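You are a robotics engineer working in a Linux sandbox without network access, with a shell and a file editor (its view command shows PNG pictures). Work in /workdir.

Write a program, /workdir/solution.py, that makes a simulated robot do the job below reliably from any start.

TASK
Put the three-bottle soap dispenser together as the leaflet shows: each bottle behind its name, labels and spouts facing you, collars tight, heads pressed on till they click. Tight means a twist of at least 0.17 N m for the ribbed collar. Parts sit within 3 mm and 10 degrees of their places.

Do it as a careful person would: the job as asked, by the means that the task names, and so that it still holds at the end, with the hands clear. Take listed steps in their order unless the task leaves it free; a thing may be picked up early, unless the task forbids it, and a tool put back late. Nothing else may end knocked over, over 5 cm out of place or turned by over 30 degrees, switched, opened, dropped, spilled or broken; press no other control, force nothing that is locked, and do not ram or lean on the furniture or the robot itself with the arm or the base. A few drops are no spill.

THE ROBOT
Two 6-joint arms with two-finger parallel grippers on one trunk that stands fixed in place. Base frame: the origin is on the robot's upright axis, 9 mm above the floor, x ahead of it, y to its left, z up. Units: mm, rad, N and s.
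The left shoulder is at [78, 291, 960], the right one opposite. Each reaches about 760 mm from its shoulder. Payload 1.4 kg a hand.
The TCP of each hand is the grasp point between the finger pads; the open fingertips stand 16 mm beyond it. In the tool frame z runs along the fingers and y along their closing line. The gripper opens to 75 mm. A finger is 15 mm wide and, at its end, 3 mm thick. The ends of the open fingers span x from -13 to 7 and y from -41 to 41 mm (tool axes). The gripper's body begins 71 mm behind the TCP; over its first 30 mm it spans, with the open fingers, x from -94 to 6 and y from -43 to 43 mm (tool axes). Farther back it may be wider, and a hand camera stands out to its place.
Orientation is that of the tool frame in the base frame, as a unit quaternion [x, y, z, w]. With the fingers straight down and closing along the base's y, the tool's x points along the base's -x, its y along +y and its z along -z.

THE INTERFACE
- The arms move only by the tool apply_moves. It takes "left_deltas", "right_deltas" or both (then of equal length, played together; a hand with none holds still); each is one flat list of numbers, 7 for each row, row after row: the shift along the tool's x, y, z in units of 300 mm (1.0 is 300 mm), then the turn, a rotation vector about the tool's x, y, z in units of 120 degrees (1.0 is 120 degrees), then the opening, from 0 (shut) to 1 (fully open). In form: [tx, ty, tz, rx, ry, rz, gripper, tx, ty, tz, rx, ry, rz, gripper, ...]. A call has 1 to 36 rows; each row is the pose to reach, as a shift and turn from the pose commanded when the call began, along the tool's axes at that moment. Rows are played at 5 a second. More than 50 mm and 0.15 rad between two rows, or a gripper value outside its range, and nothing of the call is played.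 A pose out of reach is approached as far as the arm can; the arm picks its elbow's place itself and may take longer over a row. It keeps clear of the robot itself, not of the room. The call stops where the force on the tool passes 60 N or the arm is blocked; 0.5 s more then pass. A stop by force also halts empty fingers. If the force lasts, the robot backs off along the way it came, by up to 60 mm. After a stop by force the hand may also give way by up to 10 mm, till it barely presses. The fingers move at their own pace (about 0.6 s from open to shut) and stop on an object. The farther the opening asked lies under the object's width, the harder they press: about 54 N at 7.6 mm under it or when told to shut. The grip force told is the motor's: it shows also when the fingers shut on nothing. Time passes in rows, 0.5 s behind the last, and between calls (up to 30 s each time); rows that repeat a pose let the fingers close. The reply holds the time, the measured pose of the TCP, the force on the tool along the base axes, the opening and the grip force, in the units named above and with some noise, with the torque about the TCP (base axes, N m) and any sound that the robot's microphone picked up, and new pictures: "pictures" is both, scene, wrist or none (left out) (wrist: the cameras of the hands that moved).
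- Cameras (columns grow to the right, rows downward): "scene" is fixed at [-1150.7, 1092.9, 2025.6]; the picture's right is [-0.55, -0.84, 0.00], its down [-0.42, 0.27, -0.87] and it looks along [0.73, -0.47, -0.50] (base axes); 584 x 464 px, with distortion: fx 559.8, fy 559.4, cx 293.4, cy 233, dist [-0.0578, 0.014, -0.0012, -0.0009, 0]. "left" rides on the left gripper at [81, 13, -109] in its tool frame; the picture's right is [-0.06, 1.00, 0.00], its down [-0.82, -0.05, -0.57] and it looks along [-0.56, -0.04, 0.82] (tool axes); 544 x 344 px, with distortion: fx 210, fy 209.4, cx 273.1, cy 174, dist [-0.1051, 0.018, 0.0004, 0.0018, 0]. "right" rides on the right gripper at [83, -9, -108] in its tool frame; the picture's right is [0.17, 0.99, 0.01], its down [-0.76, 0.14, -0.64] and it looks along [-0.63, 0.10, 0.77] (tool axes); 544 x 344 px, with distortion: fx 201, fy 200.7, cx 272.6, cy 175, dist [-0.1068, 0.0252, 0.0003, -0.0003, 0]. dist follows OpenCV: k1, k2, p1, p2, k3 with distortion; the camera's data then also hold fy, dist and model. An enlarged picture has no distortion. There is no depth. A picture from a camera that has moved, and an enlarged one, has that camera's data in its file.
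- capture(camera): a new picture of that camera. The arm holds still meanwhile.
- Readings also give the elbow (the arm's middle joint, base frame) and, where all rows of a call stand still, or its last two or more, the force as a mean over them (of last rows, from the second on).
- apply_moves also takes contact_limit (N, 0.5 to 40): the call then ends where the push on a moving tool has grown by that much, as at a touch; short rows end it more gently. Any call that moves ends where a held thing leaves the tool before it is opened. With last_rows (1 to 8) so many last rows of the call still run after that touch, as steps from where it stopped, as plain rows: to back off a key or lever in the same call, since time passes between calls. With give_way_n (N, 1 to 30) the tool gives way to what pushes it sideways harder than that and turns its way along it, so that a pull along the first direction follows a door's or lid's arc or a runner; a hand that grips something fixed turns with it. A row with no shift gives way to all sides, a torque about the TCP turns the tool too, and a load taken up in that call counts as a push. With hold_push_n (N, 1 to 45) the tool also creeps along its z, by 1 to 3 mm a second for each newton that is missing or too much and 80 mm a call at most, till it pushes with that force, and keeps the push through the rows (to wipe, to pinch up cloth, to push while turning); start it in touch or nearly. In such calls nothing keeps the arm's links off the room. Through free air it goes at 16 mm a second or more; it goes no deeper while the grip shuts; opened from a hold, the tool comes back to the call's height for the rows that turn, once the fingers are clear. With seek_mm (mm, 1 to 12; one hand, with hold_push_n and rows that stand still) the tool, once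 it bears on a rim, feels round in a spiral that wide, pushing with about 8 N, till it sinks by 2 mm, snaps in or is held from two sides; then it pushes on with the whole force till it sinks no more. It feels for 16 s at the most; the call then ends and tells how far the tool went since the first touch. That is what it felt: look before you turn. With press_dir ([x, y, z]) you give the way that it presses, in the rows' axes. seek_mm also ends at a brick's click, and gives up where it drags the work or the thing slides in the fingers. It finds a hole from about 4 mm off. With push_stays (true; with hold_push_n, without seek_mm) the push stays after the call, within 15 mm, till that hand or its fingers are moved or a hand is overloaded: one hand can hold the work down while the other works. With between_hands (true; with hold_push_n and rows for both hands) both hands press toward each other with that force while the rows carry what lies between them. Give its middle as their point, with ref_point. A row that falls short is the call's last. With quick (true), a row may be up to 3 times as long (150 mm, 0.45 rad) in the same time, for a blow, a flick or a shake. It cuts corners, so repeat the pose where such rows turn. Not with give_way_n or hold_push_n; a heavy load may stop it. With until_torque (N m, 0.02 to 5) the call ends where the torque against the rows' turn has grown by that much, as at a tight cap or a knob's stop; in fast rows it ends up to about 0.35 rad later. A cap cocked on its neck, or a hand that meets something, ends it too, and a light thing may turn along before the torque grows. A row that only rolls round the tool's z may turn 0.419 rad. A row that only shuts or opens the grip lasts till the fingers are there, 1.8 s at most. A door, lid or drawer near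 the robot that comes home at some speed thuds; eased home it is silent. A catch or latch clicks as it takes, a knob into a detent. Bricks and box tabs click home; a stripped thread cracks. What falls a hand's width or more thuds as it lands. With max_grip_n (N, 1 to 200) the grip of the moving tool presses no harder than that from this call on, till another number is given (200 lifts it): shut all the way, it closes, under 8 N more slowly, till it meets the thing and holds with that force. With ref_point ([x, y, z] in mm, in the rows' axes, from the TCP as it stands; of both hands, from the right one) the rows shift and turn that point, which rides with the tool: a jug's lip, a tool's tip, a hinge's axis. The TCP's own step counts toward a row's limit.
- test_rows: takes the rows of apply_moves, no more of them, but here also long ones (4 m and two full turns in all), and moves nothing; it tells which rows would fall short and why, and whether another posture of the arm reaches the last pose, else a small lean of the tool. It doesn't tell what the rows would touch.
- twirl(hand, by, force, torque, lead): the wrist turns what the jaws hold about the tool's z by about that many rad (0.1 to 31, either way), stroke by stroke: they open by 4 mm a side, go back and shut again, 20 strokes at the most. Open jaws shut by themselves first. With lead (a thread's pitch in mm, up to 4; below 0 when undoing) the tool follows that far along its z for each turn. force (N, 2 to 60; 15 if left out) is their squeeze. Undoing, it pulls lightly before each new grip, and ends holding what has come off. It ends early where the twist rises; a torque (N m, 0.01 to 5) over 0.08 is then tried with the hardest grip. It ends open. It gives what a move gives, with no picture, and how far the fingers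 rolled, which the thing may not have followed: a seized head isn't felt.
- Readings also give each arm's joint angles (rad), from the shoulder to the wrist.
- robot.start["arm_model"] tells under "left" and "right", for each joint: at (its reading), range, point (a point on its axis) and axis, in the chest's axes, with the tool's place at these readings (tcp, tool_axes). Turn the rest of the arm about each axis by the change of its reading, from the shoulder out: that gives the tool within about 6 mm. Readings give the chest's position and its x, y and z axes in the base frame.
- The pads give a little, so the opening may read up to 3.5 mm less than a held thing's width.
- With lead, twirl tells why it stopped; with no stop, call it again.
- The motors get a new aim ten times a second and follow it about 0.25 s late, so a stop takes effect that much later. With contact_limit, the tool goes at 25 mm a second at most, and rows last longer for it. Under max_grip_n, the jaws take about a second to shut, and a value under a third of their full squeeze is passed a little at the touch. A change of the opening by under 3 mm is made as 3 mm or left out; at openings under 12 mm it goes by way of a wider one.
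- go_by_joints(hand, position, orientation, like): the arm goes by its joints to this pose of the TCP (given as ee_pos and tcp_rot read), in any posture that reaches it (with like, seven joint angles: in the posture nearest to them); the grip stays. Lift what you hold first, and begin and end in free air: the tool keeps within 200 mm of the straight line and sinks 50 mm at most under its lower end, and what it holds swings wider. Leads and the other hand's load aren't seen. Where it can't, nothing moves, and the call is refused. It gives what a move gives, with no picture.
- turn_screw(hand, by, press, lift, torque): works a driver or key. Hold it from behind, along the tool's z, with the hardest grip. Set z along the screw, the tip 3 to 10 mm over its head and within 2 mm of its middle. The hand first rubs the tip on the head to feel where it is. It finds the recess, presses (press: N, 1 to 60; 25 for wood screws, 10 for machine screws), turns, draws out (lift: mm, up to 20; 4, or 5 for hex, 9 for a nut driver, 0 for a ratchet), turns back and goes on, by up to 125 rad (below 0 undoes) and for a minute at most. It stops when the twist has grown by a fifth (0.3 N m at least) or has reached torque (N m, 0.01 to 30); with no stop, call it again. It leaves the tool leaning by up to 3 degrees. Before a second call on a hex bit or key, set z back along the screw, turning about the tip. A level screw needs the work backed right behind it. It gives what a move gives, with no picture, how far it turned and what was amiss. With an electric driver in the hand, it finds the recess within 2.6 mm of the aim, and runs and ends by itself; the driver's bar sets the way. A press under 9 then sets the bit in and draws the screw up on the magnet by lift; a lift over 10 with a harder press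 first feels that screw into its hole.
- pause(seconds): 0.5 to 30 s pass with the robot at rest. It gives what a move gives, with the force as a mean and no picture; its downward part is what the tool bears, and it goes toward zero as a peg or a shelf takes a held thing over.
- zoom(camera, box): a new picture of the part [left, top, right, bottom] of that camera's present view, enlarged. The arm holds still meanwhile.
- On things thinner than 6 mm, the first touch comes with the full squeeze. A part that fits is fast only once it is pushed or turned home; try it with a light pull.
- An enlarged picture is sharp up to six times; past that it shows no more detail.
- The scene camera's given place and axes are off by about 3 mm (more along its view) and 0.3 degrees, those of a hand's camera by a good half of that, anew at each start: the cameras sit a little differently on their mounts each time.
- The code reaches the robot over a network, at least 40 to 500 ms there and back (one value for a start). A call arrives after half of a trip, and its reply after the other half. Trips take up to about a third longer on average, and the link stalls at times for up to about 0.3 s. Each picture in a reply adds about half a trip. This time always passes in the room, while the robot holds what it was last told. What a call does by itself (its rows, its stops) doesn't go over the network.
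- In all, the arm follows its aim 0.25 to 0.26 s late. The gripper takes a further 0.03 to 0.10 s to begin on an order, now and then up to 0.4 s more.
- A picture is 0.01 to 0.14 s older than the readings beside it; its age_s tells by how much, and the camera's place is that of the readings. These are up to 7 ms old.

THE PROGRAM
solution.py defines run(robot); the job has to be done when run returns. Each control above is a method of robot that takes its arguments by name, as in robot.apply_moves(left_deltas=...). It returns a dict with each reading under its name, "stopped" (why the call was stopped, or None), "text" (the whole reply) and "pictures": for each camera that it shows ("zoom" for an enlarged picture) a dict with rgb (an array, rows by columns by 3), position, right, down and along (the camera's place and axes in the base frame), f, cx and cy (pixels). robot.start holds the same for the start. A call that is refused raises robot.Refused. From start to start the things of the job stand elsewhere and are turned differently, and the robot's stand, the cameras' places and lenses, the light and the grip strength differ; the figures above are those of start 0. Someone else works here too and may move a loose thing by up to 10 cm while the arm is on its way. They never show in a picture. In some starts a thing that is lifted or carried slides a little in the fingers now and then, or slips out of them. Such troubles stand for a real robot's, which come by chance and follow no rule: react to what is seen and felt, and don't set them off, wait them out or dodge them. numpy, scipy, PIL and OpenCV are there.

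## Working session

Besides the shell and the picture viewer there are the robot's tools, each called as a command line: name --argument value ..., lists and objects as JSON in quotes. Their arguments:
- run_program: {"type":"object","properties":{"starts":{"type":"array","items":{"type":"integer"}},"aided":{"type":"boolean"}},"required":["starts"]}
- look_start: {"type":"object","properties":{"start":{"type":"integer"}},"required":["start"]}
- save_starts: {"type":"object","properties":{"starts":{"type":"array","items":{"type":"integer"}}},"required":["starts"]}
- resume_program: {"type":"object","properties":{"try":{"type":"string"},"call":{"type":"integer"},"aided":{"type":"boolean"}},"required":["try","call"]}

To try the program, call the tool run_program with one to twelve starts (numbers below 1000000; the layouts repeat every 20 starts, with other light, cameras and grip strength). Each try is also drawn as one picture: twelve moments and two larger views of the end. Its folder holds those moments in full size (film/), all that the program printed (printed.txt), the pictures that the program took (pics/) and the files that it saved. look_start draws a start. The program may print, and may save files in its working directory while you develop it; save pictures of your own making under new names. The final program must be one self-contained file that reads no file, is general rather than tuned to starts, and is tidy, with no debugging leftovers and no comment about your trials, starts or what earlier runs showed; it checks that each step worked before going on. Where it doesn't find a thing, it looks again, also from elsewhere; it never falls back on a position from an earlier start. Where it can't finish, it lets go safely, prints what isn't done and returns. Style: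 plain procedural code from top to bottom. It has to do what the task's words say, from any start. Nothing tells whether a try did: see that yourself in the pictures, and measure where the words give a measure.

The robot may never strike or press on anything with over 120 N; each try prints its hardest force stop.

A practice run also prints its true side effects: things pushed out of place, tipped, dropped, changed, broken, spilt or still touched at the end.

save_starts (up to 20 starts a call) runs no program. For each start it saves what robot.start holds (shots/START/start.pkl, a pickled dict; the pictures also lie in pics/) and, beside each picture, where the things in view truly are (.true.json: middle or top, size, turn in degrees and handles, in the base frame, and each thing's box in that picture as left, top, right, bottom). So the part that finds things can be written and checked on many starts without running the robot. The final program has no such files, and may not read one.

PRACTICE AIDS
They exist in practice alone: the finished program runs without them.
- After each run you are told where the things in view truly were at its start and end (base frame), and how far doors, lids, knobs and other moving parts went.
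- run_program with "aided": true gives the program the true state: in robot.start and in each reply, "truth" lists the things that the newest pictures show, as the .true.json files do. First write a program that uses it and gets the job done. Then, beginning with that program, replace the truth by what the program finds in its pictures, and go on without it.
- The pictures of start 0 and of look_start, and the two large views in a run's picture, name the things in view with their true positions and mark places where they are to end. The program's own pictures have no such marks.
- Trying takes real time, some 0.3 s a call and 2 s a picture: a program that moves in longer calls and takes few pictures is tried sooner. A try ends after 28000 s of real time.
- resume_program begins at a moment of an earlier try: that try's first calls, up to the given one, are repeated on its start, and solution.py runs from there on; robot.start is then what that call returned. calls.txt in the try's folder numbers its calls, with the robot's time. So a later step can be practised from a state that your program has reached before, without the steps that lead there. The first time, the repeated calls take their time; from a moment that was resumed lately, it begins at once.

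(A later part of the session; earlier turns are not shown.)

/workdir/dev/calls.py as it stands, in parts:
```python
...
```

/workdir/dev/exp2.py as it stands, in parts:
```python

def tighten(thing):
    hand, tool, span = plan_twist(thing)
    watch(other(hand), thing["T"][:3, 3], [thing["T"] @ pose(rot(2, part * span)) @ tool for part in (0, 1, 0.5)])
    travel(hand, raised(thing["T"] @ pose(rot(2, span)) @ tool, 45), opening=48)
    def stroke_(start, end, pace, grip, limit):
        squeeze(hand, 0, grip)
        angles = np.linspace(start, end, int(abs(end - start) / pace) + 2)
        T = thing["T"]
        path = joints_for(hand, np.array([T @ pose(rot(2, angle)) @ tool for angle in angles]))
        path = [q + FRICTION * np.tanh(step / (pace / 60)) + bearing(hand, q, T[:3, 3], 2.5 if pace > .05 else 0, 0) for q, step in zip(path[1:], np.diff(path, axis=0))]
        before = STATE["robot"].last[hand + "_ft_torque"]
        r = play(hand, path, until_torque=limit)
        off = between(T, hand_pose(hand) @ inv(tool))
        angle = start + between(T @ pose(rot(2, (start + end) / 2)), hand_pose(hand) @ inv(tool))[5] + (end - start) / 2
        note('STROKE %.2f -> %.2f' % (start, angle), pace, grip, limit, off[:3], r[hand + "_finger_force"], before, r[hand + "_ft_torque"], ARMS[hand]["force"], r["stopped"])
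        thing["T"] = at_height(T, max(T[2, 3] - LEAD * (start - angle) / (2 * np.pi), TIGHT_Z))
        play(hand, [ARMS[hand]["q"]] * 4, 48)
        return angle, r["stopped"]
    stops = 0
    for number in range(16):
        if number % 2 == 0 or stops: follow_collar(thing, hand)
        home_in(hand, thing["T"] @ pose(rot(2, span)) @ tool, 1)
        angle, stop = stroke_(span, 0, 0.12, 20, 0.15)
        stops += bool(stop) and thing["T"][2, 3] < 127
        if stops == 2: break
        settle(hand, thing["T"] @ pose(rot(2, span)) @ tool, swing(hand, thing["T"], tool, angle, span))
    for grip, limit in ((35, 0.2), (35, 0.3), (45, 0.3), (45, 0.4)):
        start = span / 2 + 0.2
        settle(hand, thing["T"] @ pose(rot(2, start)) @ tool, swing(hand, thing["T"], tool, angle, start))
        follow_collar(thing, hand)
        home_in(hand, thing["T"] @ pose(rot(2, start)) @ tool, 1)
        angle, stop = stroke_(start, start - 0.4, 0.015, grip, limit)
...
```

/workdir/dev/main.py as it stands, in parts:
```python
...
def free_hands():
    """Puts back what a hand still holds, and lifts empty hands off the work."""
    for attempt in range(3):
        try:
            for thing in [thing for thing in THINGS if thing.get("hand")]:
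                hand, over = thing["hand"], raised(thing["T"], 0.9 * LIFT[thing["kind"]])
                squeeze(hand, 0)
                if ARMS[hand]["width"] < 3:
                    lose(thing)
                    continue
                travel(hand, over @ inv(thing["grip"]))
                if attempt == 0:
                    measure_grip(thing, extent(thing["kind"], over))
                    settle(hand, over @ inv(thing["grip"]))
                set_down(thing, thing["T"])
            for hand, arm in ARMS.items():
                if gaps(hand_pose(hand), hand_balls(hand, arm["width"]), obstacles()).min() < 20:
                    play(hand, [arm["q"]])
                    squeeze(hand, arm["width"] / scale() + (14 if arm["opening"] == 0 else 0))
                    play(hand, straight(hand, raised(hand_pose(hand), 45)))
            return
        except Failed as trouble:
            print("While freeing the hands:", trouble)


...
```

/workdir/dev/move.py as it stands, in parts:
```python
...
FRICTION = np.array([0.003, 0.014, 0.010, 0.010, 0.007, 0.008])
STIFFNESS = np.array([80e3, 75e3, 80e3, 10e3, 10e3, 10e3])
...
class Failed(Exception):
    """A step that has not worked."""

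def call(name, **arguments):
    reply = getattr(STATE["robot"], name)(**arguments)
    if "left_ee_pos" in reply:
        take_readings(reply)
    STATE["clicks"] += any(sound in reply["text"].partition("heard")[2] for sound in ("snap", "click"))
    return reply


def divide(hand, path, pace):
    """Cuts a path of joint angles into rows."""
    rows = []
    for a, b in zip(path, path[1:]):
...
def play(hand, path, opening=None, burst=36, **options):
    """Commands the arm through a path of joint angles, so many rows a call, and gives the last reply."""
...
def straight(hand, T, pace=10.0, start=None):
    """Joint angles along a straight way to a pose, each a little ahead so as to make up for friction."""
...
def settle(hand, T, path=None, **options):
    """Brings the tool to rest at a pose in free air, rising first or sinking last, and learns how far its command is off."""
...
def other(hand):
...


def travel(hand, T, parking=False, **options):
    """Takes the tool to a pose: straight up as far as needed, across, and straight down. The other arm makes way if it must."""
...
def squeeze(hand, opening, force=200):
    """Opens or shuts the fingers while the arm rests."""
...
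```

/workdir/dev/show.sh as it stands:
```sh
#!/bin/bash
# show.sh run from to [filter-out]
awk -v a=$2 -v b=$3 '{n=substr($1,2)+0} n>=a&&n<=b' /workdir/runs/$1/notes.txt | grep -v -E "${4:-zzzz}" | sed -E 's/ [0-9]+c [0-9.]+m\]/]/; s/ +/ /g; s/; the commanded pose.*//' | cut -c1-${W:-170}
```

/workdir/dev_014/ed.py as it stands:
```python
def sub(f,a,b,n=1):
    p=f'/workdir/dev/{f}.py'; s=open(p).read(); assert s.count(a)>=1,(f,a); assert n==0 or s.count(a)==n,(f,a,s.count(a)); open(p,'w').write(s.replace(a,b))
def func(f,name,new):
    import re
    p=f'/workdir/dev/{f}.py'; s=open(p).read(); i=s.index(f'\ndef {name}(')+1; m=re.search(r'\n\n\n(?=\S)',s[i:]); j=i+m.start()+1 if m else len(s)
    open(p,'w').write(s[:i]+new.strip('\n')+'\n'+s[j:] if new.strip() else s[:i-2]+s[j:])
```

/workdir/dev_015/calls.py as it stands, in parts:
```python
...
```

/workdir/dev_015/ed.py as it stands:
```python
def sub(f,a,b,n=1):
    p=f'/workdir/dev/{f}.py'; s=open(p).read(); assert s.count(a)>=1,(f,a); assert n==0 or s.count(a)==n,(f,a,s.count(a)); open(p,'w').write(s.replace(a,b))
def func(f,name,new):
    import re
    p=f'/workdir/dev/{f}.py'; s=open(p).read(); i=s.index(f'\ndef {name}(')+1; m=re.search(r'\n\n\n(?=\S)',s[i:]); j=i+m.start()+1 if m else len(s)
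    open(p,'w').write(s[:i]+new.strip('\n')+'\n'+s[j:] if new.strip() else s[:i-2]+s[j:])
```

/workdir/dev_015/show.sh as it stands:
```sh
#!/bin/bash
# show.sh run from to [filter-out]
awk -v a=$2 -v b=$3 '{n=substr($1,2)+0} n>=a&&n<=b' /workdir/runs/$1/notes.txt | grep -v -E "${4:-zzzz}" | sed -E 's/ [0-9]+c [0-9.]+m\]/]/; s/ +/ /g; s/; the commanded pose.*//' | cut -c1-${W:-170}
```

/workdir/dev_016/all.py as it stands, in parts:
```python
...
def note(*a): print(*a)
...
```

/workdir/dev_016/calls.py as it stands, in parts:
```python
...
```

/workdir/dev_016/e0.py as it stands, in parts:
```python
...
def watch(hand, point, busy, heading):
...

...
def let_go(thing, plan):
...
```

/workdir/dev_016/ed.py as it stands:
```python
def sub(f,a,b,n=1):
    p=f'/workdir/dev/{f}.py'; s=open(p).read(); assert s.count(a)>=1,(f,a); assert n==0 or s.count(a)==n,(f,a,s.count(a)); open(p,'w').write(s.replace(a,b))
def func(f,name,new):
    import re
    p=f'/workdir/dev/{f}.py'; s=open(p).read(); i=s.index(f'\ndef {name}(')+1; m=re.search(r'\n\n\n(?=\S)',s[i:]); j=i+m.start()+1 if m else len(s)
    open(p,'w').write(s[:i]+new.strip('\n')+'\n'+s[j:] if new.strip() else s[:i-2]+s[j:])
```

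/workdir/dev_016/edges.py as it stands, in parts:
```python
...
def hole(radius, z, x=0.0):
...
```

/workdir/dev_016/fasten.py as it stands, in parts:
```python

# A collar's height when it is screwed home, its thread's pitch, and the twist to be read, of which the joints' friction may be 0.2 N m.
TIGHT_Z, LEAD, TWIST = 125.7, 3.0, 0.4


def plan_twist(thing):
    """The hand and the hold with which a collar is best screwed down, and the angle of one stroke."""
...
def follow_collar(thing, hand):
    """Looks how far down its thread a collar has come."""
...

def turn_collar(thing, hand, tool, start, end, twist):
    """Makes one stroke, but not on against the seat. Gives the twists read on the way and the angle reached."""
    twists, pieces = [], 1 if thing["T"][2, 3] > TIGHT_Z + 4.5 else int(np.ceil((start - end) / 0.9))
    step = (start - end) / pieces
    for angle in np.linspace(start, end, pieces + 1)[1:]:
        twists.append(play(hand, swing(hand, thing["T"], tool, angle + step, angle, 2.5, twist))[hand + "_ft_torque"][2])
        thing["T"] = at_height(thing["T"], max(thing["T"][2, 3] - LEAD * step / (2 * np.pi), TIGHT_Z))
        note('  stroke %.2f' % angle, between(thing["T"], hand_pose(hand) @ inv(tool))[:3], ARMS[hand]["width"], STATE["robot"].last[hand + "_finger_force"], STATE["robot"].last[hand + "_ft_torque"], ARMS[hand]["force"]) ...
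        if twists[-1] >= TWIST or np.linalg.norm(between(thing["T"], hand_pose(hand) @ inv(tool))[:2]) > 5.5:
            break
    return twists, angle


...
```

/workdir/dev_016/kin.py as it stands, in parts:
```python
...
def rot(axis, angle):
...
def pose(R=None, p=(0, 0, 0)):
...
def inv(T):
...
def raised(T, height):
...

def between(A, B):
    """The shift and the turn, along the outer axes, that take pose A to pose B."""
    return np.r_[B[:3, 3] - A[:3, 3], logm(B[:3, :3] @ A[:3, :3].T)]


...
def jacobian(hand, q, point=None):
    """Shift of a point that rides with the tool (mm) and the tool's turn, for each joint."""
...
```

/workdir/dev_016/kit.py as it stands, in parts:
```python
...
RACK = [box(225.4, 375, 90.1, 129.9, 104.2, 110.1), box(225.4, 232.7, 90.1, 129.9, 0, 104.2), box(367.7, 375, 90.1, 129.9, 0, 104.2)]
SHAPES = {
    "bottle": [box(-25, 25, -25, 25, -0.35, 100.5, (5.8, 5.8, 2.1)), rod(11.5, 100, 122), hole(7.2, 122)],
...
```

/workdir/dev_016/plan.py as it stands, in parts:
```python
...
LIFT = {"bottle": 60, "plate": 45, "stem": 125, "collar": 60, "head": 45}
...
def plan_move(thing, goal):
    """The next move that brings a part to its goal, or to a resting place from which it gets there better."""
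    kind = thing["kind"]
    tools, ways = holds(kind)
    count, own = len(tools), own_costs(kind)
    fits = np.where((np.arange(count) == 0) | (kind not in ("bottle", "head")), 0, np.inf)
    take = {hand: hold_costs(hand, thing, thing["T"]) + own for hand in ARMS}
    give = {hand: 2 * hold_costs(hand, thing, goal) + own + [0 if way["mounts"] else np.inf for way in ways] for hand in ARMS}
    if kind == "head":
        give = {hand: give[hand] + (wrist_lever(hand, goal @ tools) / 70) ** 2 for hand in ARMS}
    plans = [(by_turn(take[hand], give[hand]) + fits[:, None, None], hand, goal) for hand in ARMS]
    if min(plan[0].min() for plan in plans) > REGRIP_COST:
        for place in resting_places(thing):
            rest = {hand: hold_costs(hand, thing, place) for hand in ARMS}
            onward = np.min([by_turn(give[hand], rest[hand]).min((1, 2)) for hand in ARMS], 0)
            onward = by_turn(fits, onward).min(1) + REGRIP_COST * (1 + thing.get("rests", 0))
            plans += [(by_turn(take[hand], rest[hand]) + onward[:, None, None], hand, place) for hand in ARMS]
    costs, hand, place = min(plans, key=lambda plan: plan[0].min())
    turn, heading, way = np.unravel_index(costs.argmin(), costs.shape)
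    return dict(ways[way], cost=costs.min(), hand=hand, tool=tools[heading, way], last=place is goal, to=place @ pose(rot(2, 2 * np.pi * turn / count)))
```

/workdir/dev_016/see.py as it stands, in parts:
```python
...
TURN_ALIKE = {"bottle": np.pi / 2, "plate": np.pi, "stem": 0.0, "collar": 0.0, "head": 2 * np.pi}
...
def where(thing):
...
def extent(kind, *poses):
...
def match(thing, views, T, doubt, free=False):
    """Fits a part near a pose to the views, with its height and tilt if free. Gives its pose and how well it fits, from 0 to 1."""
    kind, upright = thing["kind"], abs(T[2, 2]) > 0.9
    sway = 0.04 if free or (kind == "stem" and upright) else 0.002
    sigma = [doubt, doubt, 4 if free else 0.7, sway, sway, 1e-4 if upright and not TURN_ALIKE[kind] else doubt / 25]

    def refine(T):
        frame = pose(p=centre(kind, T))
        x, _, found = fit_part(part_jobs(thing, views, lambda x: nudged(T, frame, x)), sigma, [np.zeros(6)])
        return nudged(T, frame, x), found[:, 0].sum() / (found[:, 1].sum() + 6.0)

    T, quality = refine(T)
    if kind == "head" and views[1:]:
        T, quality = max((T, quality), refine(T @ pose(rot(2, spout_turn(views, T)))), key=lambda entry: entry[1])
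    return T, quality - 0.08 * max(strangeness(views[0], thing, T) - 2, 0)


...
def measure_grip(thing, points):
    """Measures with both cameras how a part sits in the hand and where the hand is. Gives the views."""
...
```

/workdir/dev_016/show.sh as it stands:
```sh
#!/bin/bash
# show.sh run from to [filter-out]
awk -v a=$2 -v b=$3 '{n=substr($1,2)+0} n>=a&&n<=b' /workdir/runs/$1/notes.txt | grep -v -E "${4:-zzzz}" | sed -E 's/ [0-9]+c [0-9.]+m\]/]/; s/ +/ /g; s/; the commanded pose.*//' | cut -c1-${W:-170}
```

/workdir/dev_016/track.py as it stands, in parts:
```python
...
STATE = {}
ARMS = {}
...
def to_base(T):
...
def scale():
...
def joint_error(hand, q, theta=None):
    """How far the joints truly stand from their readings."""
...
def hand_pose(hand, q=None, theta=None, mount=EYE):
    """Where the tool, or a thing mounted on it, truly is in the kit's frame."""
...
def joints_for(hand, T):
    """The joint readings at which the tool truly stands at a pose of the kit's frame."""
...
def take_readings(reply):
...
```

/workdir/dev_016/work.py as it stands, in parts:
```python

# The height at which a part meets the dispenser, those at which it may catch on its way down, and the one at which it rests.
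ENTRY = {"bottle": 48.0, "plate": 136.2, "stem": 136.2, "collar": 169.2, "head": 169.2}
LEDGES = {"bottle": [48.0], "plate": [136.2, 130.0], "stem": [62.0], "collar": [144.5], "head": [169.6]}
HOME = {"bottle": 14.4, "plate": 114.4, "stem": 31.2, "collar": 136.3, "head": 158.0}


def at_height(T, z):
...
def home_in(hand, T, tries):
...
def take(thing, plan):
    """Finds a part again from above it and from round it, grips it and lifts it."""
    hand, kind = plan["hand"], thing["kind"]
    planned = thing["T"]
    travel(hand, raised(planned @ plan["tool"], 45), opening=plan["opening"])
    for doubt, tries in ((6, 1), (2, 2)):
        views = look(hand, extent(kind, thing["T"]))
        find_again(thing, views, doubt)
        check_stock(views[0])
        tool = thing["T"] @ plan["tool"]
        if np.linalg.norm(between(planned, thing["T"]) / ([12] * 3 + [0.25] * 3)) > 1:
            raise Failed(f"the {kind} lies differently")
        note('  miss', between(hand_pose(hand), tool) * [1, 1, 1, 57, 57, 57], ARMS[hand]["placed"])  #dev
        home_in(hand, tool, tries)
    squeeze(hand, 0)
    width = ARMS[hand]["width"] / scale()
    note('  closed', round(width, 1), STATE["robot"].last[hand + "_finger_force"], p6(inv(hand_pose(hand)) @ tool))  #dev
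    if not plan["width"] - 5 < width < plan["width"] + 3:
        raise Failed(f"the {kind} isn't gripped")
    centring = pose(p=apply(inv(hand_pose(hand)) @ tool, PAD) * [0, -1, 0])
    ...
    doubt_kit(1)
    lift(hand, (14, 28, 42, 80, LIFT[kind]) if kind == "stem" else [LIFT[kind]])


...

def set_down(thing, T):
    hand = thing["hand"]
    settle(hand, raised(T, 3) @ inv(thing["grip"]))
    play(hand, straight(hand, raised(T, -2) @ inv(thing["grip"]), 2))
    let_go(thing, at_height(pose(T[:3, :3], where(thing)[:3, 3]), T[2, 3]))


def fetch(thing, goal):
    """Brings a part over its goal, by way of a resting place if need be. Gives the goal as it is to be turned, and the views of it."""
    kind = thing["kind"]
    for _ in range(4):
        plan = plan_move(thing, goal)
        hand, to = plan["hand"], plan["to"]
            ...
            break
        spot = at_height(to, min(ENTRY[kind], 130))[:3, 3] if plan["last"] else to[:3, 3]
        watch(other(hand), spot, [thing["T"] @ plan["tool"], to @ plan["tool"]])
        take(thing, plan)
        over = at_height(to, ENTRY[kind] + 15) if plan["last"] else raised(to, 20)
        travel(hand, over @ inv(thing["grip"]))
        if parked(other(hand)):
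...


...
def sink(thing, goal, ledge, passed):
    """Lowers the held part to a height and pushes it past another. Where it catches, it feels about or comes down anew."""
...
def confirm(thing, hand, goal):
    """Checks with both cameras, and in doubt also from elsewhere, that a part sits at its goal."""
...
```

```bash
cd /workdir && python3 - <<'E'
import sys; sys.path.insert(0,'/workdir/dev')
from ed import *
# ---- collar
sub('fasten','''# A collar's height when it is screwed home, its thread's pitch, and the twist to be read, of which the joints' friction may be 0.2 N m.
TIGHT_Z, LEAD, TWIST = 125.7, 3.0, 0.4
''','''# A collar's height when it is screwed home, its thread's pitch, and the twists (N m) at which it counts as snug and as tight.
TIGHT_Z, LEAD, SNUG_TWIST, TIGHT_TWIST = 125.7, 3.0, 0.15, 0.32
''')
func('fasten','swing','''
def swing(hand, T, tool, start, end, pace=0.12, push=0.0):
    """Joint angles that take a hold round the axis of a part at T, from one angle to another."""
    angles = np.linspace(start, end, int(abs(end - start) / pace) + 2)
    path = joints_for(hand, np.array([T @ pose(rot(2, angle)) @ tool for angle in angles]))
    return [q + FRICTION * np.tanh(60 * step / pace) + bearing(hand, q, T[:3, 3], push) for q, step in zip(path[1:], np.diff(path, axis=0))]
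''')
func('fasten','turn_collar','''
def turn_collar(thing, hand, tool, start, end, pace, grip, twist):
    """Grips a collar and turns it till the twist is felt. Gives the angle reached and whether it was felt."""
    home_in(hand, thing["T"] @ pose(rot(2, start)) @ tool, 1)
    squeeze(hand, 0, grip)
    if not 28 < ARMS[hand]["width"] / scale() < 37:
        raise Failed("the collar isn't gripped")
    reply = play(hand, swing(hand, thing["T"], tool, start, end, pace, 20 * pace), until_torque=twist)
    angle = (start + end) / 2 + between(thing["T"] @ pose(rot(2, (start + end) / 2)) @ tool, hand_pose(hand))[5]
    thing["T"] = at_height(thing["T"], max(thing["T"][2, 3] - LEAD * (start - angle) / (2 * np.pi), TIGHT_Z))
    note('  stroke %.2f %.2f' % (start, angle), twist, between(thing["T"], hand_pose(hand) @ inv(tool))[:3], ARMS[hand]["width"], reply[hand + "_finger_force"], reply[hand + "_ft_torque"], ARMS[hand]["force"], bool(reply["stopped"]))  #dev
    return angle, bool(reply["stopped"])
''')
func('fasten','tighten','''
def tighten(thing):
    """Screws a collar down in long strokes with a light grip till it is snug, and then tight in a slow one with a firm grip."""
    hand, tool, span = plan_twist(thing)
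    watch(other(hand), thing["T"][:3, 3], [thing["T"] @ pose(rot(2, part * span)) @ tool for part in (0, 1, 0.5)])
    travel(hand, raised(thing["T"] @ pose(rot(2, span)) @ tool, 45), opening=48)
    start, snug, effort = span, False, 1.0
    for number in range(int(32 / span) + 8):
        if number % 2 == 0 or snug:
            follow_collar(thing, hand)
        manner = (0.015, 45, TIGHT_TWIST) if snug else (0.11, 20 * effort, SNUG_TWIST * effort)
        angle, felt = turn_collar(thing, hand, tool, start, span - start, *manner)
        if snug and felt:
            thing.update(hand=hand, width=34)
            let_go(thing, thing["T"])
            confirm(thing, hand, at_height(thing["T"], TIGHT_Z))
            return
        if snug or number * span > 28:
            effort = min(effort + 0.25, 2)
        start, snug = span / 2 + 0.25 if felt else span, felt
        play(hand, [ARMS[hand]["q"]] * 4, 48)
        settle(hand, thing["T"] @ pose(rot(2, start)) @ tool, swing(hand, thing["T"], tool, angle, start))
    raise Failed("the collar doesn't get tight")
''')
func('move','bearing','''
def bearing(hand, q, point, push):
    """How much farther to command the joints so that the tool pushes down at a point with so many newtons."""
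    return -push * jacobian(hand, q + joint_error(hand, q), to_base(pose(p=point))[:3, 3])[2] / STIFFNESS
''')
func('move','call','''
def call(name, **arguments):
    try:
        reply = getattr(STATE["robot"], name)(**arguments)
    except STATE["robot"].Refused as refusal:
        raise Failed(str(refusal)) from refusal
    if "left_ee_pos" in reply:
        take_readings(reply)
    STATE["clicks"] += any(sound in reply["text"].partition("heard")[2] for sound in ("snap", "click"))
    return reply
''')
# ---- heights relative to the goal
sub('work','''# The height at which a part meets the dispenser, those at which it may catch on its way down, and the one at which it rests.
ENTRY = {"bottle": 48.0, "plate": 136.2, "stem": 136.2, "collar": 169.2, "head": 169.2}
LEDGES = {"bottle": [48.0], "plate": [136.2, 130.0], "stem": [62.0], "collar": [144.5], "head": [169.6]}
HOME = {"bottle": 14.4, "plate": 114.4, "stem": 31.2, "collar": 136.3, "head": 158.0}
''','''# The height at which a part rests in the dispenser, how far above that it meets it, and how far above it may catch on its way down.
HOME = {"bottle": 14.4, "plate": 114.4, "stem": 31.2, "collar": 136.3, "head": 158.0}
ENTRY = {"bottle": 33.6, "plate": 21.8, "stem": 105.0, "collar": 32.9, "head": 11.2}
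LEDGES = {"bottle": [33.6], "plate": [21.8, 15.6], "stem": [30.8], "collar": [8.2], "head": [11.6]}
''')
func('work','set_down','''
def set_down(thing, T):
    """Puts the held part down on a resting place, or hangs it into the rack."""
    hand = thing["hand"]
    if thing["kind"] == "stem" and upright(T):
        insert(thing, T)
    else:
        settle(hand, raised(T, 3) @ inv(thing["grip"]))
        play(hand, straight(hand, raised(T, -2) @ inv(thing["grip"]), 2))
        T = at_height(pose(T[:3, :3], where(thing)[:3, 3]), T[2, 3])
    let_go(thing, T)
''')
sub('work','''        spot = at_height(to, min(ENTRY[kind], 130))[:3, 3] if plan["last"] else to[:3, 3]
''','''        over = raised(to, 15 + (ENTRY[kind] if plan["last"] or (kind == "stem" and upright(to)) else 5))
        spot = at_height(to, min(over[2, 3] - 15, 130))[:3, 3]
''')
sub('work','''        over = at_height(to, ENTRY[kind] + 15) if plan["last"] else raised(to, 20)
''','')
func('work','insert','''
def hover(thing, T):
    for _ in range(3):
        settle(thing["hand"], T @ inv(thing["grip"]))
        note('  hover', between(T, where(thing)) * [1, 1, 1, 57, 57, 57])  #dev
        if np.linalg.norm(between(T, where(thing))[:3]) < 1.5:
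            return


def thread(thing, mouth):
    """Lowers a stem's tip into a hole. Where it comes down beside it, the stem is lifted and measured anew."""
    hand, inside = thing["hand"], raised(mouth, -11)
    for _ in range(4):
        settle(hand, inside @ inv(thing["grip"]), straight(hand, inside @ inv(thing["grip"]), 1.5))
        note('  threaded', between(inside, where(thing)) * [1, 1, 1, 57, 57, 57])  #dev
        if np.linalg.norm(between(inside, where(thing))[:3]) < 5.5:
            return
        settle(hand, raised(mouth, 10) @ inv(thing["grip"]))
        measure_grip(thing, extent("stem", where(thing), raised(mouth, -30)))
        hover(thing, raised(mouth, 2))
    raise Failed("the stem doesn't find its hole")


def insert(thing, goal):
    kind, home = thing["kind"], goal[2, 3]
    hover(thing, raised(goal, ENTRY[kind] + 3))
    if kind == "stem":
        thread(thing, raised(goal, ENTRY[kind]))
    for ledge in home + np.array(LEDGES[kind]):
        if where(thing)[2, 3] > ledge - 3:
            sink(thing, goal, ledge, ledge - (3.2 if kind == "head" else 2.5))
    if kind != "head":
        sink(thing, goal, home, home + 1.5)
''')
sub('work','''if kind == "stem" else [LIFT[kind]])''','''if kind == "stem" and upright(thing["T"]) else [LIFT[kind]])''')
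sub('kin','''def between(A, B):''','''def upright(T):
    return T[2, 2] > 0.9


def between(A, B):''')
sub('see','''    kind, upright = thing["kind"], abs(T[2, 2]) > 0.9
    sway = 0.04 if free or (kind == "stem" and upright) else 0.002
    sigma = [doubt, doubt, 4 if free else 0.7, sway, sway, 1e-4 if upright and not TURN_ALIKE[kind] else doubt / 25]
''','''    kind = thing["kind"]
    sway = 0.04 if free or (kind == "stem" and upright(T)) else 0.002
    sigma = [doubt, doubt, 4 if free else 0.7, sway, sway, 1e-4 if upright(T) and not TURN_ALIKE[kind] else doubt / 25]
''')
sub('kit','''SHAPES = {''','''RACK_HOLES = [pose(p=(x, 110.5, 5)) for x in (251.7, 300.2, 348.7)]
SHAPES = {''')
E
grep -n "bearing(" dev/{move,work,fasten,main}.py | cut -c1-170; cat dev/dry.py; grep -h "again stem" -B1 runs/016_*/notes.txt | grep PLAN | sed -E 's/.*True \[//' | cut -c1-48 | sort -n | awk '{print $1,$2,$3,$4,$5}' | tr '\n' '|'
```

```text
dev/move.py:164:def bearing(hand, q, point, push):
dev/work.py:130:    play(hand, list(np.vstack([path + tremor, quiver(path[0])[4:]]) + bearing(hand, path[0], here[:3, 3], 2.0)))
dev/work.py:137:    push = bearing(hand, q, here[:3, 3], 1.0)
dev/work.py:160:        push = bearing(hand, path[-1], aim[:3, 3], 2.5)
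dev/fasten.py:27:    return [q + FRICTION * np.tanh(60 * step / pace) + bearing(hand, q, T[:3, 3], push) for q, step in zip(path[1:], np.diff(path, axis=0))]
# kinematic dry run with a crude ray-cast renderer: catches logic errors only
import sys,pickle,time; sys.path.insert(0,'/workdir/dev')
import truth as TR, replay as RP
src=open('/workdir/solution.py').read(); exec(compile(src,'/workdir/solution.py','exec'))
COL=dict(bottle=[(0.05,-.15,-.25),(.5,.13,-.05),(-.3,.45,-.5)],plate=[(.45,-.12,.2)],stem=[(.5,.14,-.05)],collar=[(.55,.08,.05)],head=[(-.6,.12,0)])
MATC=np.array([85,100,105.])
def tc(t): return MATC*np.exp([t[0]+t[1],t[0],t[0]+t[2]])
class Dry:
    offline=True
    class Refused(Exception): pass
    def __init__(s,n,hook=None):
        st=TR.start(n); s.n=0; s.t=0; s.hook=hook; s.truth=None; s.st=st; g=np.random.default_rng(n)
        b=[t for t in TR.things(n) if t['name']=='dispenser holder'][0]
        s.th=np.array([*b['centre'][:2],b['foot_top_z'][0],np.radians(b['yaw']),.97])
        s.q={h:read_joints(st,h) for h in SIDE}; s.w={h:75. for h in SIDE}; s.mount={h:inv(fk(h,s.q[h]))@camera_pose(st['pictures'][h]) for h in SIDE}
        s.W=[dict(kind='bottle',T=pose(rot(2,g.uniform(0,6.3)),(x,-70,0)),c=tc(c)) for x,c in zip((-200,-290,-390),COL['bottle'])]
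        s.W+=[dict(kind='plate',T=pose(rot(2,g.uniform(-.3,.3)),(-288,113,12)))]+[dict(kind='stem',T=pose(p=(x,111,5))) for x in (349,301,252)]
        s.W+=[dict(kind='collar',T=pose(p=(x,g.uniform(-40,15),0))) for x in (385,300,215)]+[dict(kind='head',T=pose(rot(2,g.uniform(0,6.3)),(x,g.uniform(-130,-90),0))) for x in (395,290,225)]
        s.tq=0; s.start=s.last=s.reply(); s.start['pictures']={c:s.render(c) for c in ('scene','left','right')}
    def tool(s,h): return to_kit(fk(h,s.q[h]),s.th)
    def reply(s,text='',stopped=None):
        r=dict(text=text,stopped=stopped,pictures={},time_s=s.t)
        for h,q in s.q.items():
            T=fk(h,q); k=SIDE[h]
            r.update({h+'_joint angles':[k*q[0],q[1],0,q[2],q[3],k*q[4]+np.pi/2,k*q[5]],h+'_ee_pos':list(T[:3,3]),h+'_tcp_rot':list(Rotation.from_matrix(T[:3,:3]).as_quat()),h+'_gripper_width':s.w[h],h+'_ft_force':[0,0,0.],h+'_ft_torque':[0,0,s.tq],h+'_finger_force':0})
        s.last=r; return r
    def render(s,c,bx=None):
        p={k:v for k,v in s.st['pictures'][c].items()}; H,W=p['rgb'].shape[:2]; C=camera_pose(p) if c=='scene' else fk(c,s.q[c])@s.mount[c]
        if bx:
            K=np.array([[p['f'],0,p['cx']],[0,p['fy'],p['cy']],[0,0,1]]); u=cv2.undistortPoints(np.array([[[(bx[0]+bx[2])/2,(bx[1]+bx[3])/2]]]),K,np.array(p['dist']))[0,0]
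            f=p['f']*W/(bx[2]-bx[0])/(1+.15*u@u); p.update(f=f,fy=f,cx=W/2-f*u[0],cy=H/2-f*u[1],dist=None)
        K=np.array([[p['f'],0,p['cx']],[0,p['fy'],p['cy']],[0,0,1]]); px=np.stack(np.meshgrid(np.arange(W),np.arange(H)),-1).astype(np.float32)
        u=cv2.undistortPoints(px.reshape(-1,1,2),K,None if p['dist'] is None else np.array(p['dist'])).reshape(H,W,2)
        Ck=to_kit(C,s.th); rays=np.concatenate([u,np.ones((H,W,1))],-1)@Ck[:3,:3].T; depth=np.full((H,W),1e9); im=np.full((H,W,3),120.)
        p.update(position=C[:3,3],right=C[:3,0],down=C[:3,1],along=C[:3,2])
        L=[([box(-700,700,-300,400,-50,-8)],EYE,(220,170,90)),(MAT,EYE,MATC),(HOLDER[:-3],EYE,(200,200,195)),(RACK,EYE,(170,170,170))]+[([dict(x,low=x['low']-[0,.3,0])],EYE,tc(COL['bottle'][k])) for k,x in zip((2,1,0),HOLDER[-3:])]
        for t in s.W:
            L.append((SHAPES[t['kind']],t['T'],t.get('c',tc(COL[t['kind']][0]))))
            if t['kind']=='bottle': L.append(([box(-14,14,-25.2,-24,70,74)],t['T'],(20,20,20)))
        for shapes,T,col in L:
            e=apply(inv(T),Ck[:3,3])
            for sh in shapes:
                lo,hi=sh['low'],sh['high']; cc=np.array(col,float)
                if sh['kind']=='hole': lo=lo-[0,0,.5]; hi=hi+[0,0,.05]; cc=cc*.45
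                P=apply(inv(Ck)@T,[(x,y,z) for x in (lo[0],hi[0]) for y in (lo[1],hi[1]) for z in (lo[2],hi[2])]); sl=np.s_[:,:]
                if P[:,2].max()<0: continue
                if P[:,2].min()>10 and (hi-lo).max()<140:
                    U=to_pixels(p,P); a=np.clip(U.min(0)-12,0,[W,H]).astype(int); b=np.clip(U.max(0)+12,0,[W,H]).astype(int); sl=np.s_[a[1]:b[1],a[0]:b[0]]
                    if (b<=a).any(): continue
                r=rays[sl]@T[:3,:3]+1e-9; a,b=(lo-e)/r,(hi-e)/r; m=np.minimum(a,b); en,le=m.max(-1),np.maximum(a,b).min(-1); shade=np.array([.7,.82,1])[m.argmax(-1)]
                if sh['kind']!='box':
                    o=e[:2]-(lo+hi)[:2]/2; sq=(r[...,:2]**2).sum(-1); ne=-(r[...,:2]@o)/sq; hf=np.sqrt(np.maximum(ne**2-(o@o-hi[1]**2)/sq,0))
                    shade=np.where(ne-hf>en,.8,shade); en,le=np.maximum(en,ne-hf),np.minimum(le,ne+hf)
                hit=(en<le)&(en>0)&(en<depth[sl]); depth[sl][hit]=en[hit]; im[sl][hit]=shade[hit][:,None]*cc
        p['rgb']=np.clip(cv2.GaussianBlur(im,(0,0),.7),0,255).astype(np.uint8); return p
    def capture(s,camera): s.n+=1; r=s.reply(); r['pictures']={camera:s.render(camera)}; return r
    def zoom(s,camera,box): s.n+=1; r=s.reply(); r['pictures']={'zoom':s.render(camera,box)}; return r
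    def floor(s,t,N):
        on=abs(N[1,3])<8 and abs(N[0,3])<80
        if t['kind']=='stem' and N[0,3]>230 and abs(N[1,3]-111)<8: return 5
        if t['kind']=='plate' and on and abs(N[0,3])>20: return 136.2
        if t['kind']=='head' and on and not t.get('on'): return 163.5
        return HOME[t['kind']] if on else 0
    def apply_moves(s,max_grip_n=None,**kw):
        s.n+=1; (key,d),=kw.items(); h=key.split('_')[0]; d=np.reshape(d,(-1,7)); s.__dict__.setdefault('cmd',dict(s.q)); T0=fk(h,s.cmd[h]); text=''; assert len(d)<=36; last=EYE; s.t+=.7+.2*len(d); s.tq=0
        for row in d:
            D=pose(expm(row[3:6]*np.radians(120)),row[:3]*300); st=between(last,D); last=D
            assert np.linalg.norm(st[:3])<50 and np.linalg.norm(st[3:])<.15 and 0<=row[6]<=1,st
            q0=s.q[h]; c=s.cmd[h]=ik(h,T0@D); s.q[h]=np.clip(q0,c-FRICTION,c+FRICTION)*.7+.3*c; held=[t for t in s.W if t.get('hand')==h]
            for t in held:
                if row[6]*75>s.w[h]+1:
                    del t['hand']; held=[]
                    if not t.get('thread'): t['T']=pose(rot(2,np.arctan2(t['T'][1,0],t['T'][0,0])),(*centre(t['kind'],t['T'])[:2],s.floor(t,t['T'])))
                    if 13<t['T'][2,3]!=136.2: t['T'][:2,3]=round(t['T'][0,3]/68)*68,0
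                    continue
                N=s.tool(h)@t['grip']; z=s.floor(t,N if t['T'][2,3]>s.floor(t,t['T'])+.01 else t['T'])
                if t.get('thread'):
                    a=between(t['T'],N)[5]; t['T']=raised(t['T']@pose(rot(2,a)),a*3/6.283); s.tq=.6*(t['T'][2,3]<125.7); t['T'][2,3]=max(t['T'][2,3],125.5); continue
                if N[2,3]<z and t['T'][2,2]>.9:
                    if t['kind']=='head' and z>160 and N[2,3]<z-90: text='heard: snap'; t['on']=True; z=158
                    N=at_height(N if N[2,3]>z-5 else t['T'],z); th=STATE['theta'].copy(); STATE['theta'][:5]=s.th; s.q[h]=ik(h,to_base(N@inv(t['grip']))); STATE['theta']=th
                t['T']=N
            if not held:
                w0=s.w[h]; s.w[h]=row[6]*75
                for t in s.W[::-1] if row[6]==0 else ():
                    if t['kind']=='collar' and abs(t['T'][2,3]-136.3)<1: t['thread']=True
                    y=np.linspace(-w0/2,w0/2,200)/s.th[4]; P=apply(inv(t['T'])@s.tool(h),PAD/s.th[4]+y[:,None]*[0,1,0]); ins=gaps(EYE,np.c_[P,0*y],[(SHAPES[t['kind']],EYE)])<4
                    if ins.any(): t.update(hand=h,grip=inv(s.tool(h))@t['T']); s.w[h]=dict(plate=39,bottle=21,stem=12,collar=32,head=24)[t['kind']]; break
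            if s.hook and (why:=s.hook(s,h)): s.cmd[h]=s.q[h]; return s.reply(stopped=why)
        return s.reply(text)
def dry(n,hook=None):
    global Logged,CAP
    Logged=lambda r:r; r=Dry(n,hook); run(r)
    for t in r.W: print(t['kind'],p6(t['T']))
    return r
if __name__=='__main__': dry(int(sys.argv[1]))
250.71 112.59 5.14 0.64 0.33|250.75 111.83 4.88 0.74 0.22|250.92 111.47 5.06 0.51 0.15|251.11 112.05 5.25 0.77 0.1|251.11 112.48 4.83 0.78 0.11|251.15 112.18 5.29 0.41 -0.06|251.17 112.01 5.18 0.67 0.07|251.21 108.79 5.09 -0.07 -0.05|251.25 111.25 5.26 0.1 -0.04|251.26 112.16 5.08 0.4 0.04|251.34 112.17 5.11 0.38 0.01|253.13 112.46 4.72 0.33 -0.44|296.93 117.79 4.28 3.1 0.99|298.1 113.14 4.14 1.24 0.57|298.77 111.97 5.07 0.55 0.2|299.08 111.67 5.17 0.47 0.08|299.16 112.23 5.07 0.5 0.17|299.24 111.25 5.24 0.72 0.33|299.4 112.59 5.28 0.62 -0.06|299.45 112.37 5.03 0.79 0.01|299.69 112.46 4.83 0.36 -0.01|299.78 112.25 5.14 0.44 -0.07|300.95 112.27 5.08 0.49 -0.64|301.07 111.91 5.09 0.36 -0.58|344.71 63.03 4.69 -2.37 -10.01|345.64 64.18 4.68 -0.86 -9.65|345.65 63.97 4.69 -0.86 -9.88|345.68 64.22 4.64 -0.81 -9.64|345.74 64.04 4.65 -0.8 -9.69|347.09 111.34 5. 0.68 0.27|347.14 111.64 4.99 0.34 0.15|347.23 111.75 4.81 0.56 0.14|347.29 111.47 5.09 0.68 0.23|347.29 111.71 5.06 0.33 0.22|347.43 112.09 5.17 0.51 0.14|347.58 111.83 5.02 0.37 0.07|347.67 111.94 5.17 0.81 0.11|347.71 112.01 5.13 0.79 0.03|347.83 103.25 4.26 -0.45 6.76|349.02 105.02 4.51 -0.33 4.82|349.45 112.02 5.35 0.29 -0.31|349.57 112.49 5.14 0.39 -0.53|
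```

```bash
cd /workdir && python3 - <<'E'
import sys; sys.path.insert(0,'/workdir/dev')
from ed import *
sub('kit','(x, 110.5, 5)) for x in (251.7, 300.2, 348.7)','(x, 110.7, 5)) for x in (251.5, 299.8, 348.1)')
E
W=220 bash dev/show.sh 016_start307 213 262 | head -50
```

```text
[213 546s] felt 62.0 [ 8.23 13.53 12.78 2.24 -0.49 -1.48] [6.3 1.4 1. ]
[213 546s] TROUBLE the stem doesn't go home
[219 554s] grip [ 0. 0.14 1.03 0.43 -3.78 -0.2 ] cam [ 0.1 -0.42 0.21 0.14 0.02 -0.06] [[76, 112], [125, 157], [18, 31], [92, 120]] True 12.3
[219 554s] true pump stem [339.86 107.5 110.93 17. ] tilt 2 ERR [-1.82 -0.71 -0.94] 
[222 567s] TIGHT WAY right 9.819904687712034 368.37264513943364 [345.85 149.69 270. ] [347.7 106.62 270. ]
[231 589s] CHECKPOINT STEP right stem
[231 589s] PLAN stem right cost 1.27 lean 0.9 True [299.4 112.59 5.28 0.62 -0.06 -0. ] [68. 0. 31.2 0. 0. 20. ]
[235 597s] again stem [ 0.43 -1.35 0.08 0.23 0.12 0. ] quality 0.80
[235 597s] miss [ 0.36 -0.77 -38.22 0.86 0.06 0.19] True
[238 603s] again stem [ 0.03 -0.47 -0.12 -0.22 0.04 0. ] quality 0.71
[238 603s] miss [ 0.82 0.44 2.13 -0.15 -0.02 -0.1 ] True
[240 609s] closed 11.9 60.0 [ 1.42 1. 0.52 -0.1 0.07 0.06]
[241 611s] lifted 14 [ 3.9 1.51 14.73] [ 0.53 -2.61 9.57] [ 0.3 0.9 -3. ]
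[242 612s] lifted 28 [ 2.67 1.11 12.3 ] [ 0.39 -1.52 26.11] [-1.9 -1.1 -4.8]
[243 613s] lifted 42 [ 2.23 1.01 12.72] [ 0.42 -1.35 39.7 ] [ 0. 0.7 -2.6]
[244 615s] lifted 80 [ 1.49 0.46 13.08] [ 0.35 -1.26 77.29] [ 0.2 0.6 -2.1]
[245 618s] lifted 125 [ 0.72 0.67 12.05] [ 0.86 -1.53 123.2 ] [-7. -2.4 -4.8]
[250 622s] grip [ 0.14 -0.34 0.19 -0.08 1. 0.03] cam [ 0.25 -0.16 0.01 -0.02 -0.04 -0.03] [[70, 124], [118, 170], [35, 59], [74, 107]] True 12.3
[250 622s] true pump stem [ 69.3 -2.56 152.12 -20. ] tilt 1 ERR [-0.76 2.06 -1.27] 
[251 630s] hover [-0.02 -0.47 0.82 0.06 0.04 -0.24]
[252 634s] down 62.0 [ 3.33 -4.22 -11.2 -0.81 -0.64 -0.14] [1.4 2.1 1.7]
[253 638s] down 31.2 [ 0.26 -0.37 -1.51 -0.04 0.02 -0.13] [-1.2 -1.3 3.6]
[260 644s] CONFIRM stem [-0.55 0.17 -0.28 0.08 0.02 -0. ] quality 0.76
[260 644s] true pump stem [ 68.44 -1.34 31.64 -20. ] tilt 0 ERR [-0.96 1.41 -0.72] 
[260 644s] CHECKPOINT STEP middle stem
[260 644s] PLAN stem right cost 1.97 lean 1.0 True [251.15 112.18 5.29 0.41 -0.06 -0. ] [ 0. 0. 31.2 0. 0. 20. ]
```

```bash
cd /workdir && W=220 bash dev/show.sh 016_start307 280 350 | head -44; python3 dev/calls.py 016_start307 214 231
```

```text
[280 690s] down 62.0 [ 4.96 -4.53 -12.09 -1.08 -0.92 -0.1 ] [1.1 1.8 1.8]
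[281 694s] down 31.2 [ 0.2 0.63 -0.94 -0.05 0.06 -0.04] [2.1 1.8 4. ]
[288 699s] CONFIRM stem [-0. 1.71 0.21 0.57 -0.57 0. ] quality 0.44
[288 699s] true pump stem [ -0. 0. 31.63 152. ] tilt 0 ERR [-0.69 1.02 -0.23] 
[288 699s] CHECKPOINT STEP left stem
[288 699s] PLAN stem right cost 4.97 lean 1.1 True [349.02 105.02 4.51 -0.33 4.82 179.92] [ -68. 0. 31.2 -0. -0. -150. ]
[292 712s] again stem [-3.37 -0.28 -0.04 -0.03 1.03 -0. ] quality 0.13
[292 712s] LOST stem [349.02 105.02]
[292 712s] TROUBLE the stem isn't where it was
[292 712s] CHECKPOINT STEP left stem
[294 719s] inspect right [360. 90. 40.] [ 398.17 -195.24 319.29] True
[295 719s] candidate stem [ 344.71 63.03 4.69 -2.37 -10.01 -179.64] quality 0.60 0.68 [0.71 0.12 0.01]
[295 719s] true pump stem [348.43 71.6 -2.19 14. ] tilt 15 ERR [-1.92 -0.93 6.43] 
[295 719s] PLAN stem right cost 4.90 lean 1.1 True [ 344.71 63.03 4.69 -2.37 -10.01 -179.64] [ -68. 0. 31.2 -0. -0. -150. ]
[299 733s] again stem [ 1.2 2.17 -0.56 0.9 -0.74 0. ] quality 0.37
[299 733s] LOST stem [344.71 63.03]
[299 733s] TROUBLE the stem isn't where it was
[299 733s] CHECKPOINT STEP left stem
[301 739s] inspect right [330. 60. 40.] [ 359.89 -163.7 307.13] True
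[302 739s] candidate stem [ 345.74 64.04 4.65 -0.8 -9.69 -179.71] quality 0.60 0.64 [ 0.73 0.12 -0.02]
[302 739s] true pump stem [348.41 71.59 -2.19 14. ] tilt 15 ERR [-2.07 -0.16 6.44] 
[302 739s] PLAN stem right cost 4.90 lean 1.1 True [ 345.74 64.04 4.65 -0.8 -9.69 -179.71] [ -68. 0. 31.2 -0. -0. -150. ]
[306 753s] again stem [ 0.35 1.26 -0.52 0.86 0.08 -0. ] quality 0.40
[306 753s] LOST stem [345.74 64.04]
[306 753s] TROUBLE the stem isn't where it was
[306 753s] CHECKPOINT STEP left stem
[308 759s] inspect right [330. 60. 40.] [ 361.67 -163.96 307.62] True
[309 759s] candidate stem [ 345.65 63.97 4.69 -0.86 -9.88 -179.7 ] quality 0.59 0.67 [0.69 0.11 0.01]
[309 759s] true pump stem [348.39 71.59 -2.19 14. ] tilt 15 ERR [-2.09 -0.09 6.46] 
[309 759s] PLAN stem right cost 4.89 lean 1.1 True [ 345.65 63.97 4.69 -0.86 -9.88 -179.7 ] [ -68. 0. 31.2 -0. -0. -150. ]
[313 772s] again stem [ 0.42 1.49 -0.55 1.03 0.02 -0. ] quality 0.40
[313 772s] LOST stem [345.65 63.97]
[313 772s] TROUBLE the stem isn't where it was
[313 772s] CHECKPOINT STEP left stem
[315 779s] inspect right [330. 60. 40.] [ 361.03 -163.55 308.01] True
[316 779s] candidate stem [ 345.64 64.18 4.68 -0.86 -9.65 -179.71] quality 0.61 0.66 [ 0.68 0.11 -0. ]
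[316 779s] true pump stem [348.38 71.59 -2.2 14. ] tilt 15 ERR [-2.09 -0.05 6.48] 
[316 779s] PLAN stem right cost 4.88 lean 1.1 True [ 345.64 64.18 4.68 -0.86 -9.65 -179.71] [ -68. 0. 31.2 -0. -0. -150. ]
[320 793s] again stem [ 0.48 1.27 -0.57 0.77 -0.03 -0. ] quality 0.41
[320 793s] LOST stem [345.64 64.18]
[320 793s] TROUBLE the stem isn't where it was
[320 793s] CHECKPOINT STEP left stem
[322 799s] inspect right [330. 60. 40.] [ 360.71 -163.65 307.4 ] True
[323 799s] candidate stem [ 345.68 64.22 4.64 -0.81 -9.64 -179.72] quality 0.64 0.66 [0.7 0.12 0.01]
214 r 3 t548 cmd [447.  95. 909.] miss [37.  3. 36.  4. -9. -3.] q [0.78 0.56 1.54 0.03 0.08 0.  ] w11.6 F [6. 2. 2.] Tz -0.1 
215 r 25 t554 cmd [ 618. -135.  965.] miss [ 6.  1. 11.  1. -2.  0.] q [0.3  0.64 1.2  0.41 0.07 0.01] w11.6 F [3. 2. 2.] Tz 0.06 
220 r 12 t560 cmd [ 622. -142.  969.] miss [ 3.  3.  7.  0. -1.  0.] q [0.29 0.69 1.08 0.54 0.07 0.02] w11.6 F [3. 0. 2.] Tz 0.05 
221 r 21 t566 cmd [ 620. -144.  868.] miss [ 47.  12.  88.   4. -17.  -1.] q [ 0.29  0.7   1.36 -0.04  0.09  0.02] w11.3 F [ 1. -1.  7.] Tz 0.04 
222 r 3 t567 cmd [ 620. -144.  868.] miss [ 47.  12.  88.   4. -17.  -1.] q [ 0.29  0.7   1.36 -0.04  0.09  0.02] w11.3 F [1. 0. 8.] Tz -0.03 
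223 r 19 t572 cmd [ 623. -142.  972.] miss [-2. -0. -3. -0.  1.  0.] q [0.29 0.69 1.1  0.55 0.08 0.03] w11.3 F [ 1. -1.  0.] Tz -0.01 
224 r 19 t577 cmd [ 628. -141.  878.] miss [-1. -0.  8. -0. -0.  0.] q [0.29 0.74 1.39 0.16 0.08 0.03] w11.3 F [-1. -0.  3.] Tz -0.03 
225 r 7 t579 cmd [ 626. -141.  860.] miss [ 2. -0. 24. -0. -1. -0.] q [0.29 0.74 1.4  0.14 0.08 0.03] w11.3 F [-3. -1.  8.] Tz -0.01 
226 r 2 t581 cmd [ 628. -141.  880.] miss [ 0.  0.  5.  0. -0.  0.] q [0.29 0.74 1.4  0.15 0.08 0.03] w11.3 F [-5. -1.  2.] Tz -0.05 
227 r 3 t582 cmd [ 628. -141.  880.] miss [-0.  0.  5.  0. -0.  0.] q [0.29 0.74 1.4  0.15 0.08 0.03] w24.3 F [-4. -0.  0.] Tz -0.01 
228 r 5 t584 cmd [ 629. -140.  935.] miss [ -2.  -1. -15.  -0.   1.   0.] q [0.29 0.7  1.31 0.28 0.08 0.03] w24.3 F [ 0.  0. -3.] Tz -0.03 
229 r 1 t586 cmd [ 626. -141.  915.] miss [ 1. -0.  4.  0. -0. -0.] q [0.29 0.7  1.31 0.27 0.08 0.03] w24.3 F [2. 1. 2.] Tz 0.02 
230 r 3 t587 cmd [ 626. -141.  915.] miss [ 1.  0.  4.  0. -0. -0.] q [0.29 0.7  1.31 0.27 0.08 0.03] w24.3 F [0. 2. 1.] Tz -0.04 
231 r 5 t589 cmd [ 627. -141.  968.] miss [ -1.  -0. -15.  -1.   1.   0.] q [0.29 0.69 1.19 0.43 0.08 0.03] w24.3 F [ 0.  0. -3.] Tz -0.01 
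```

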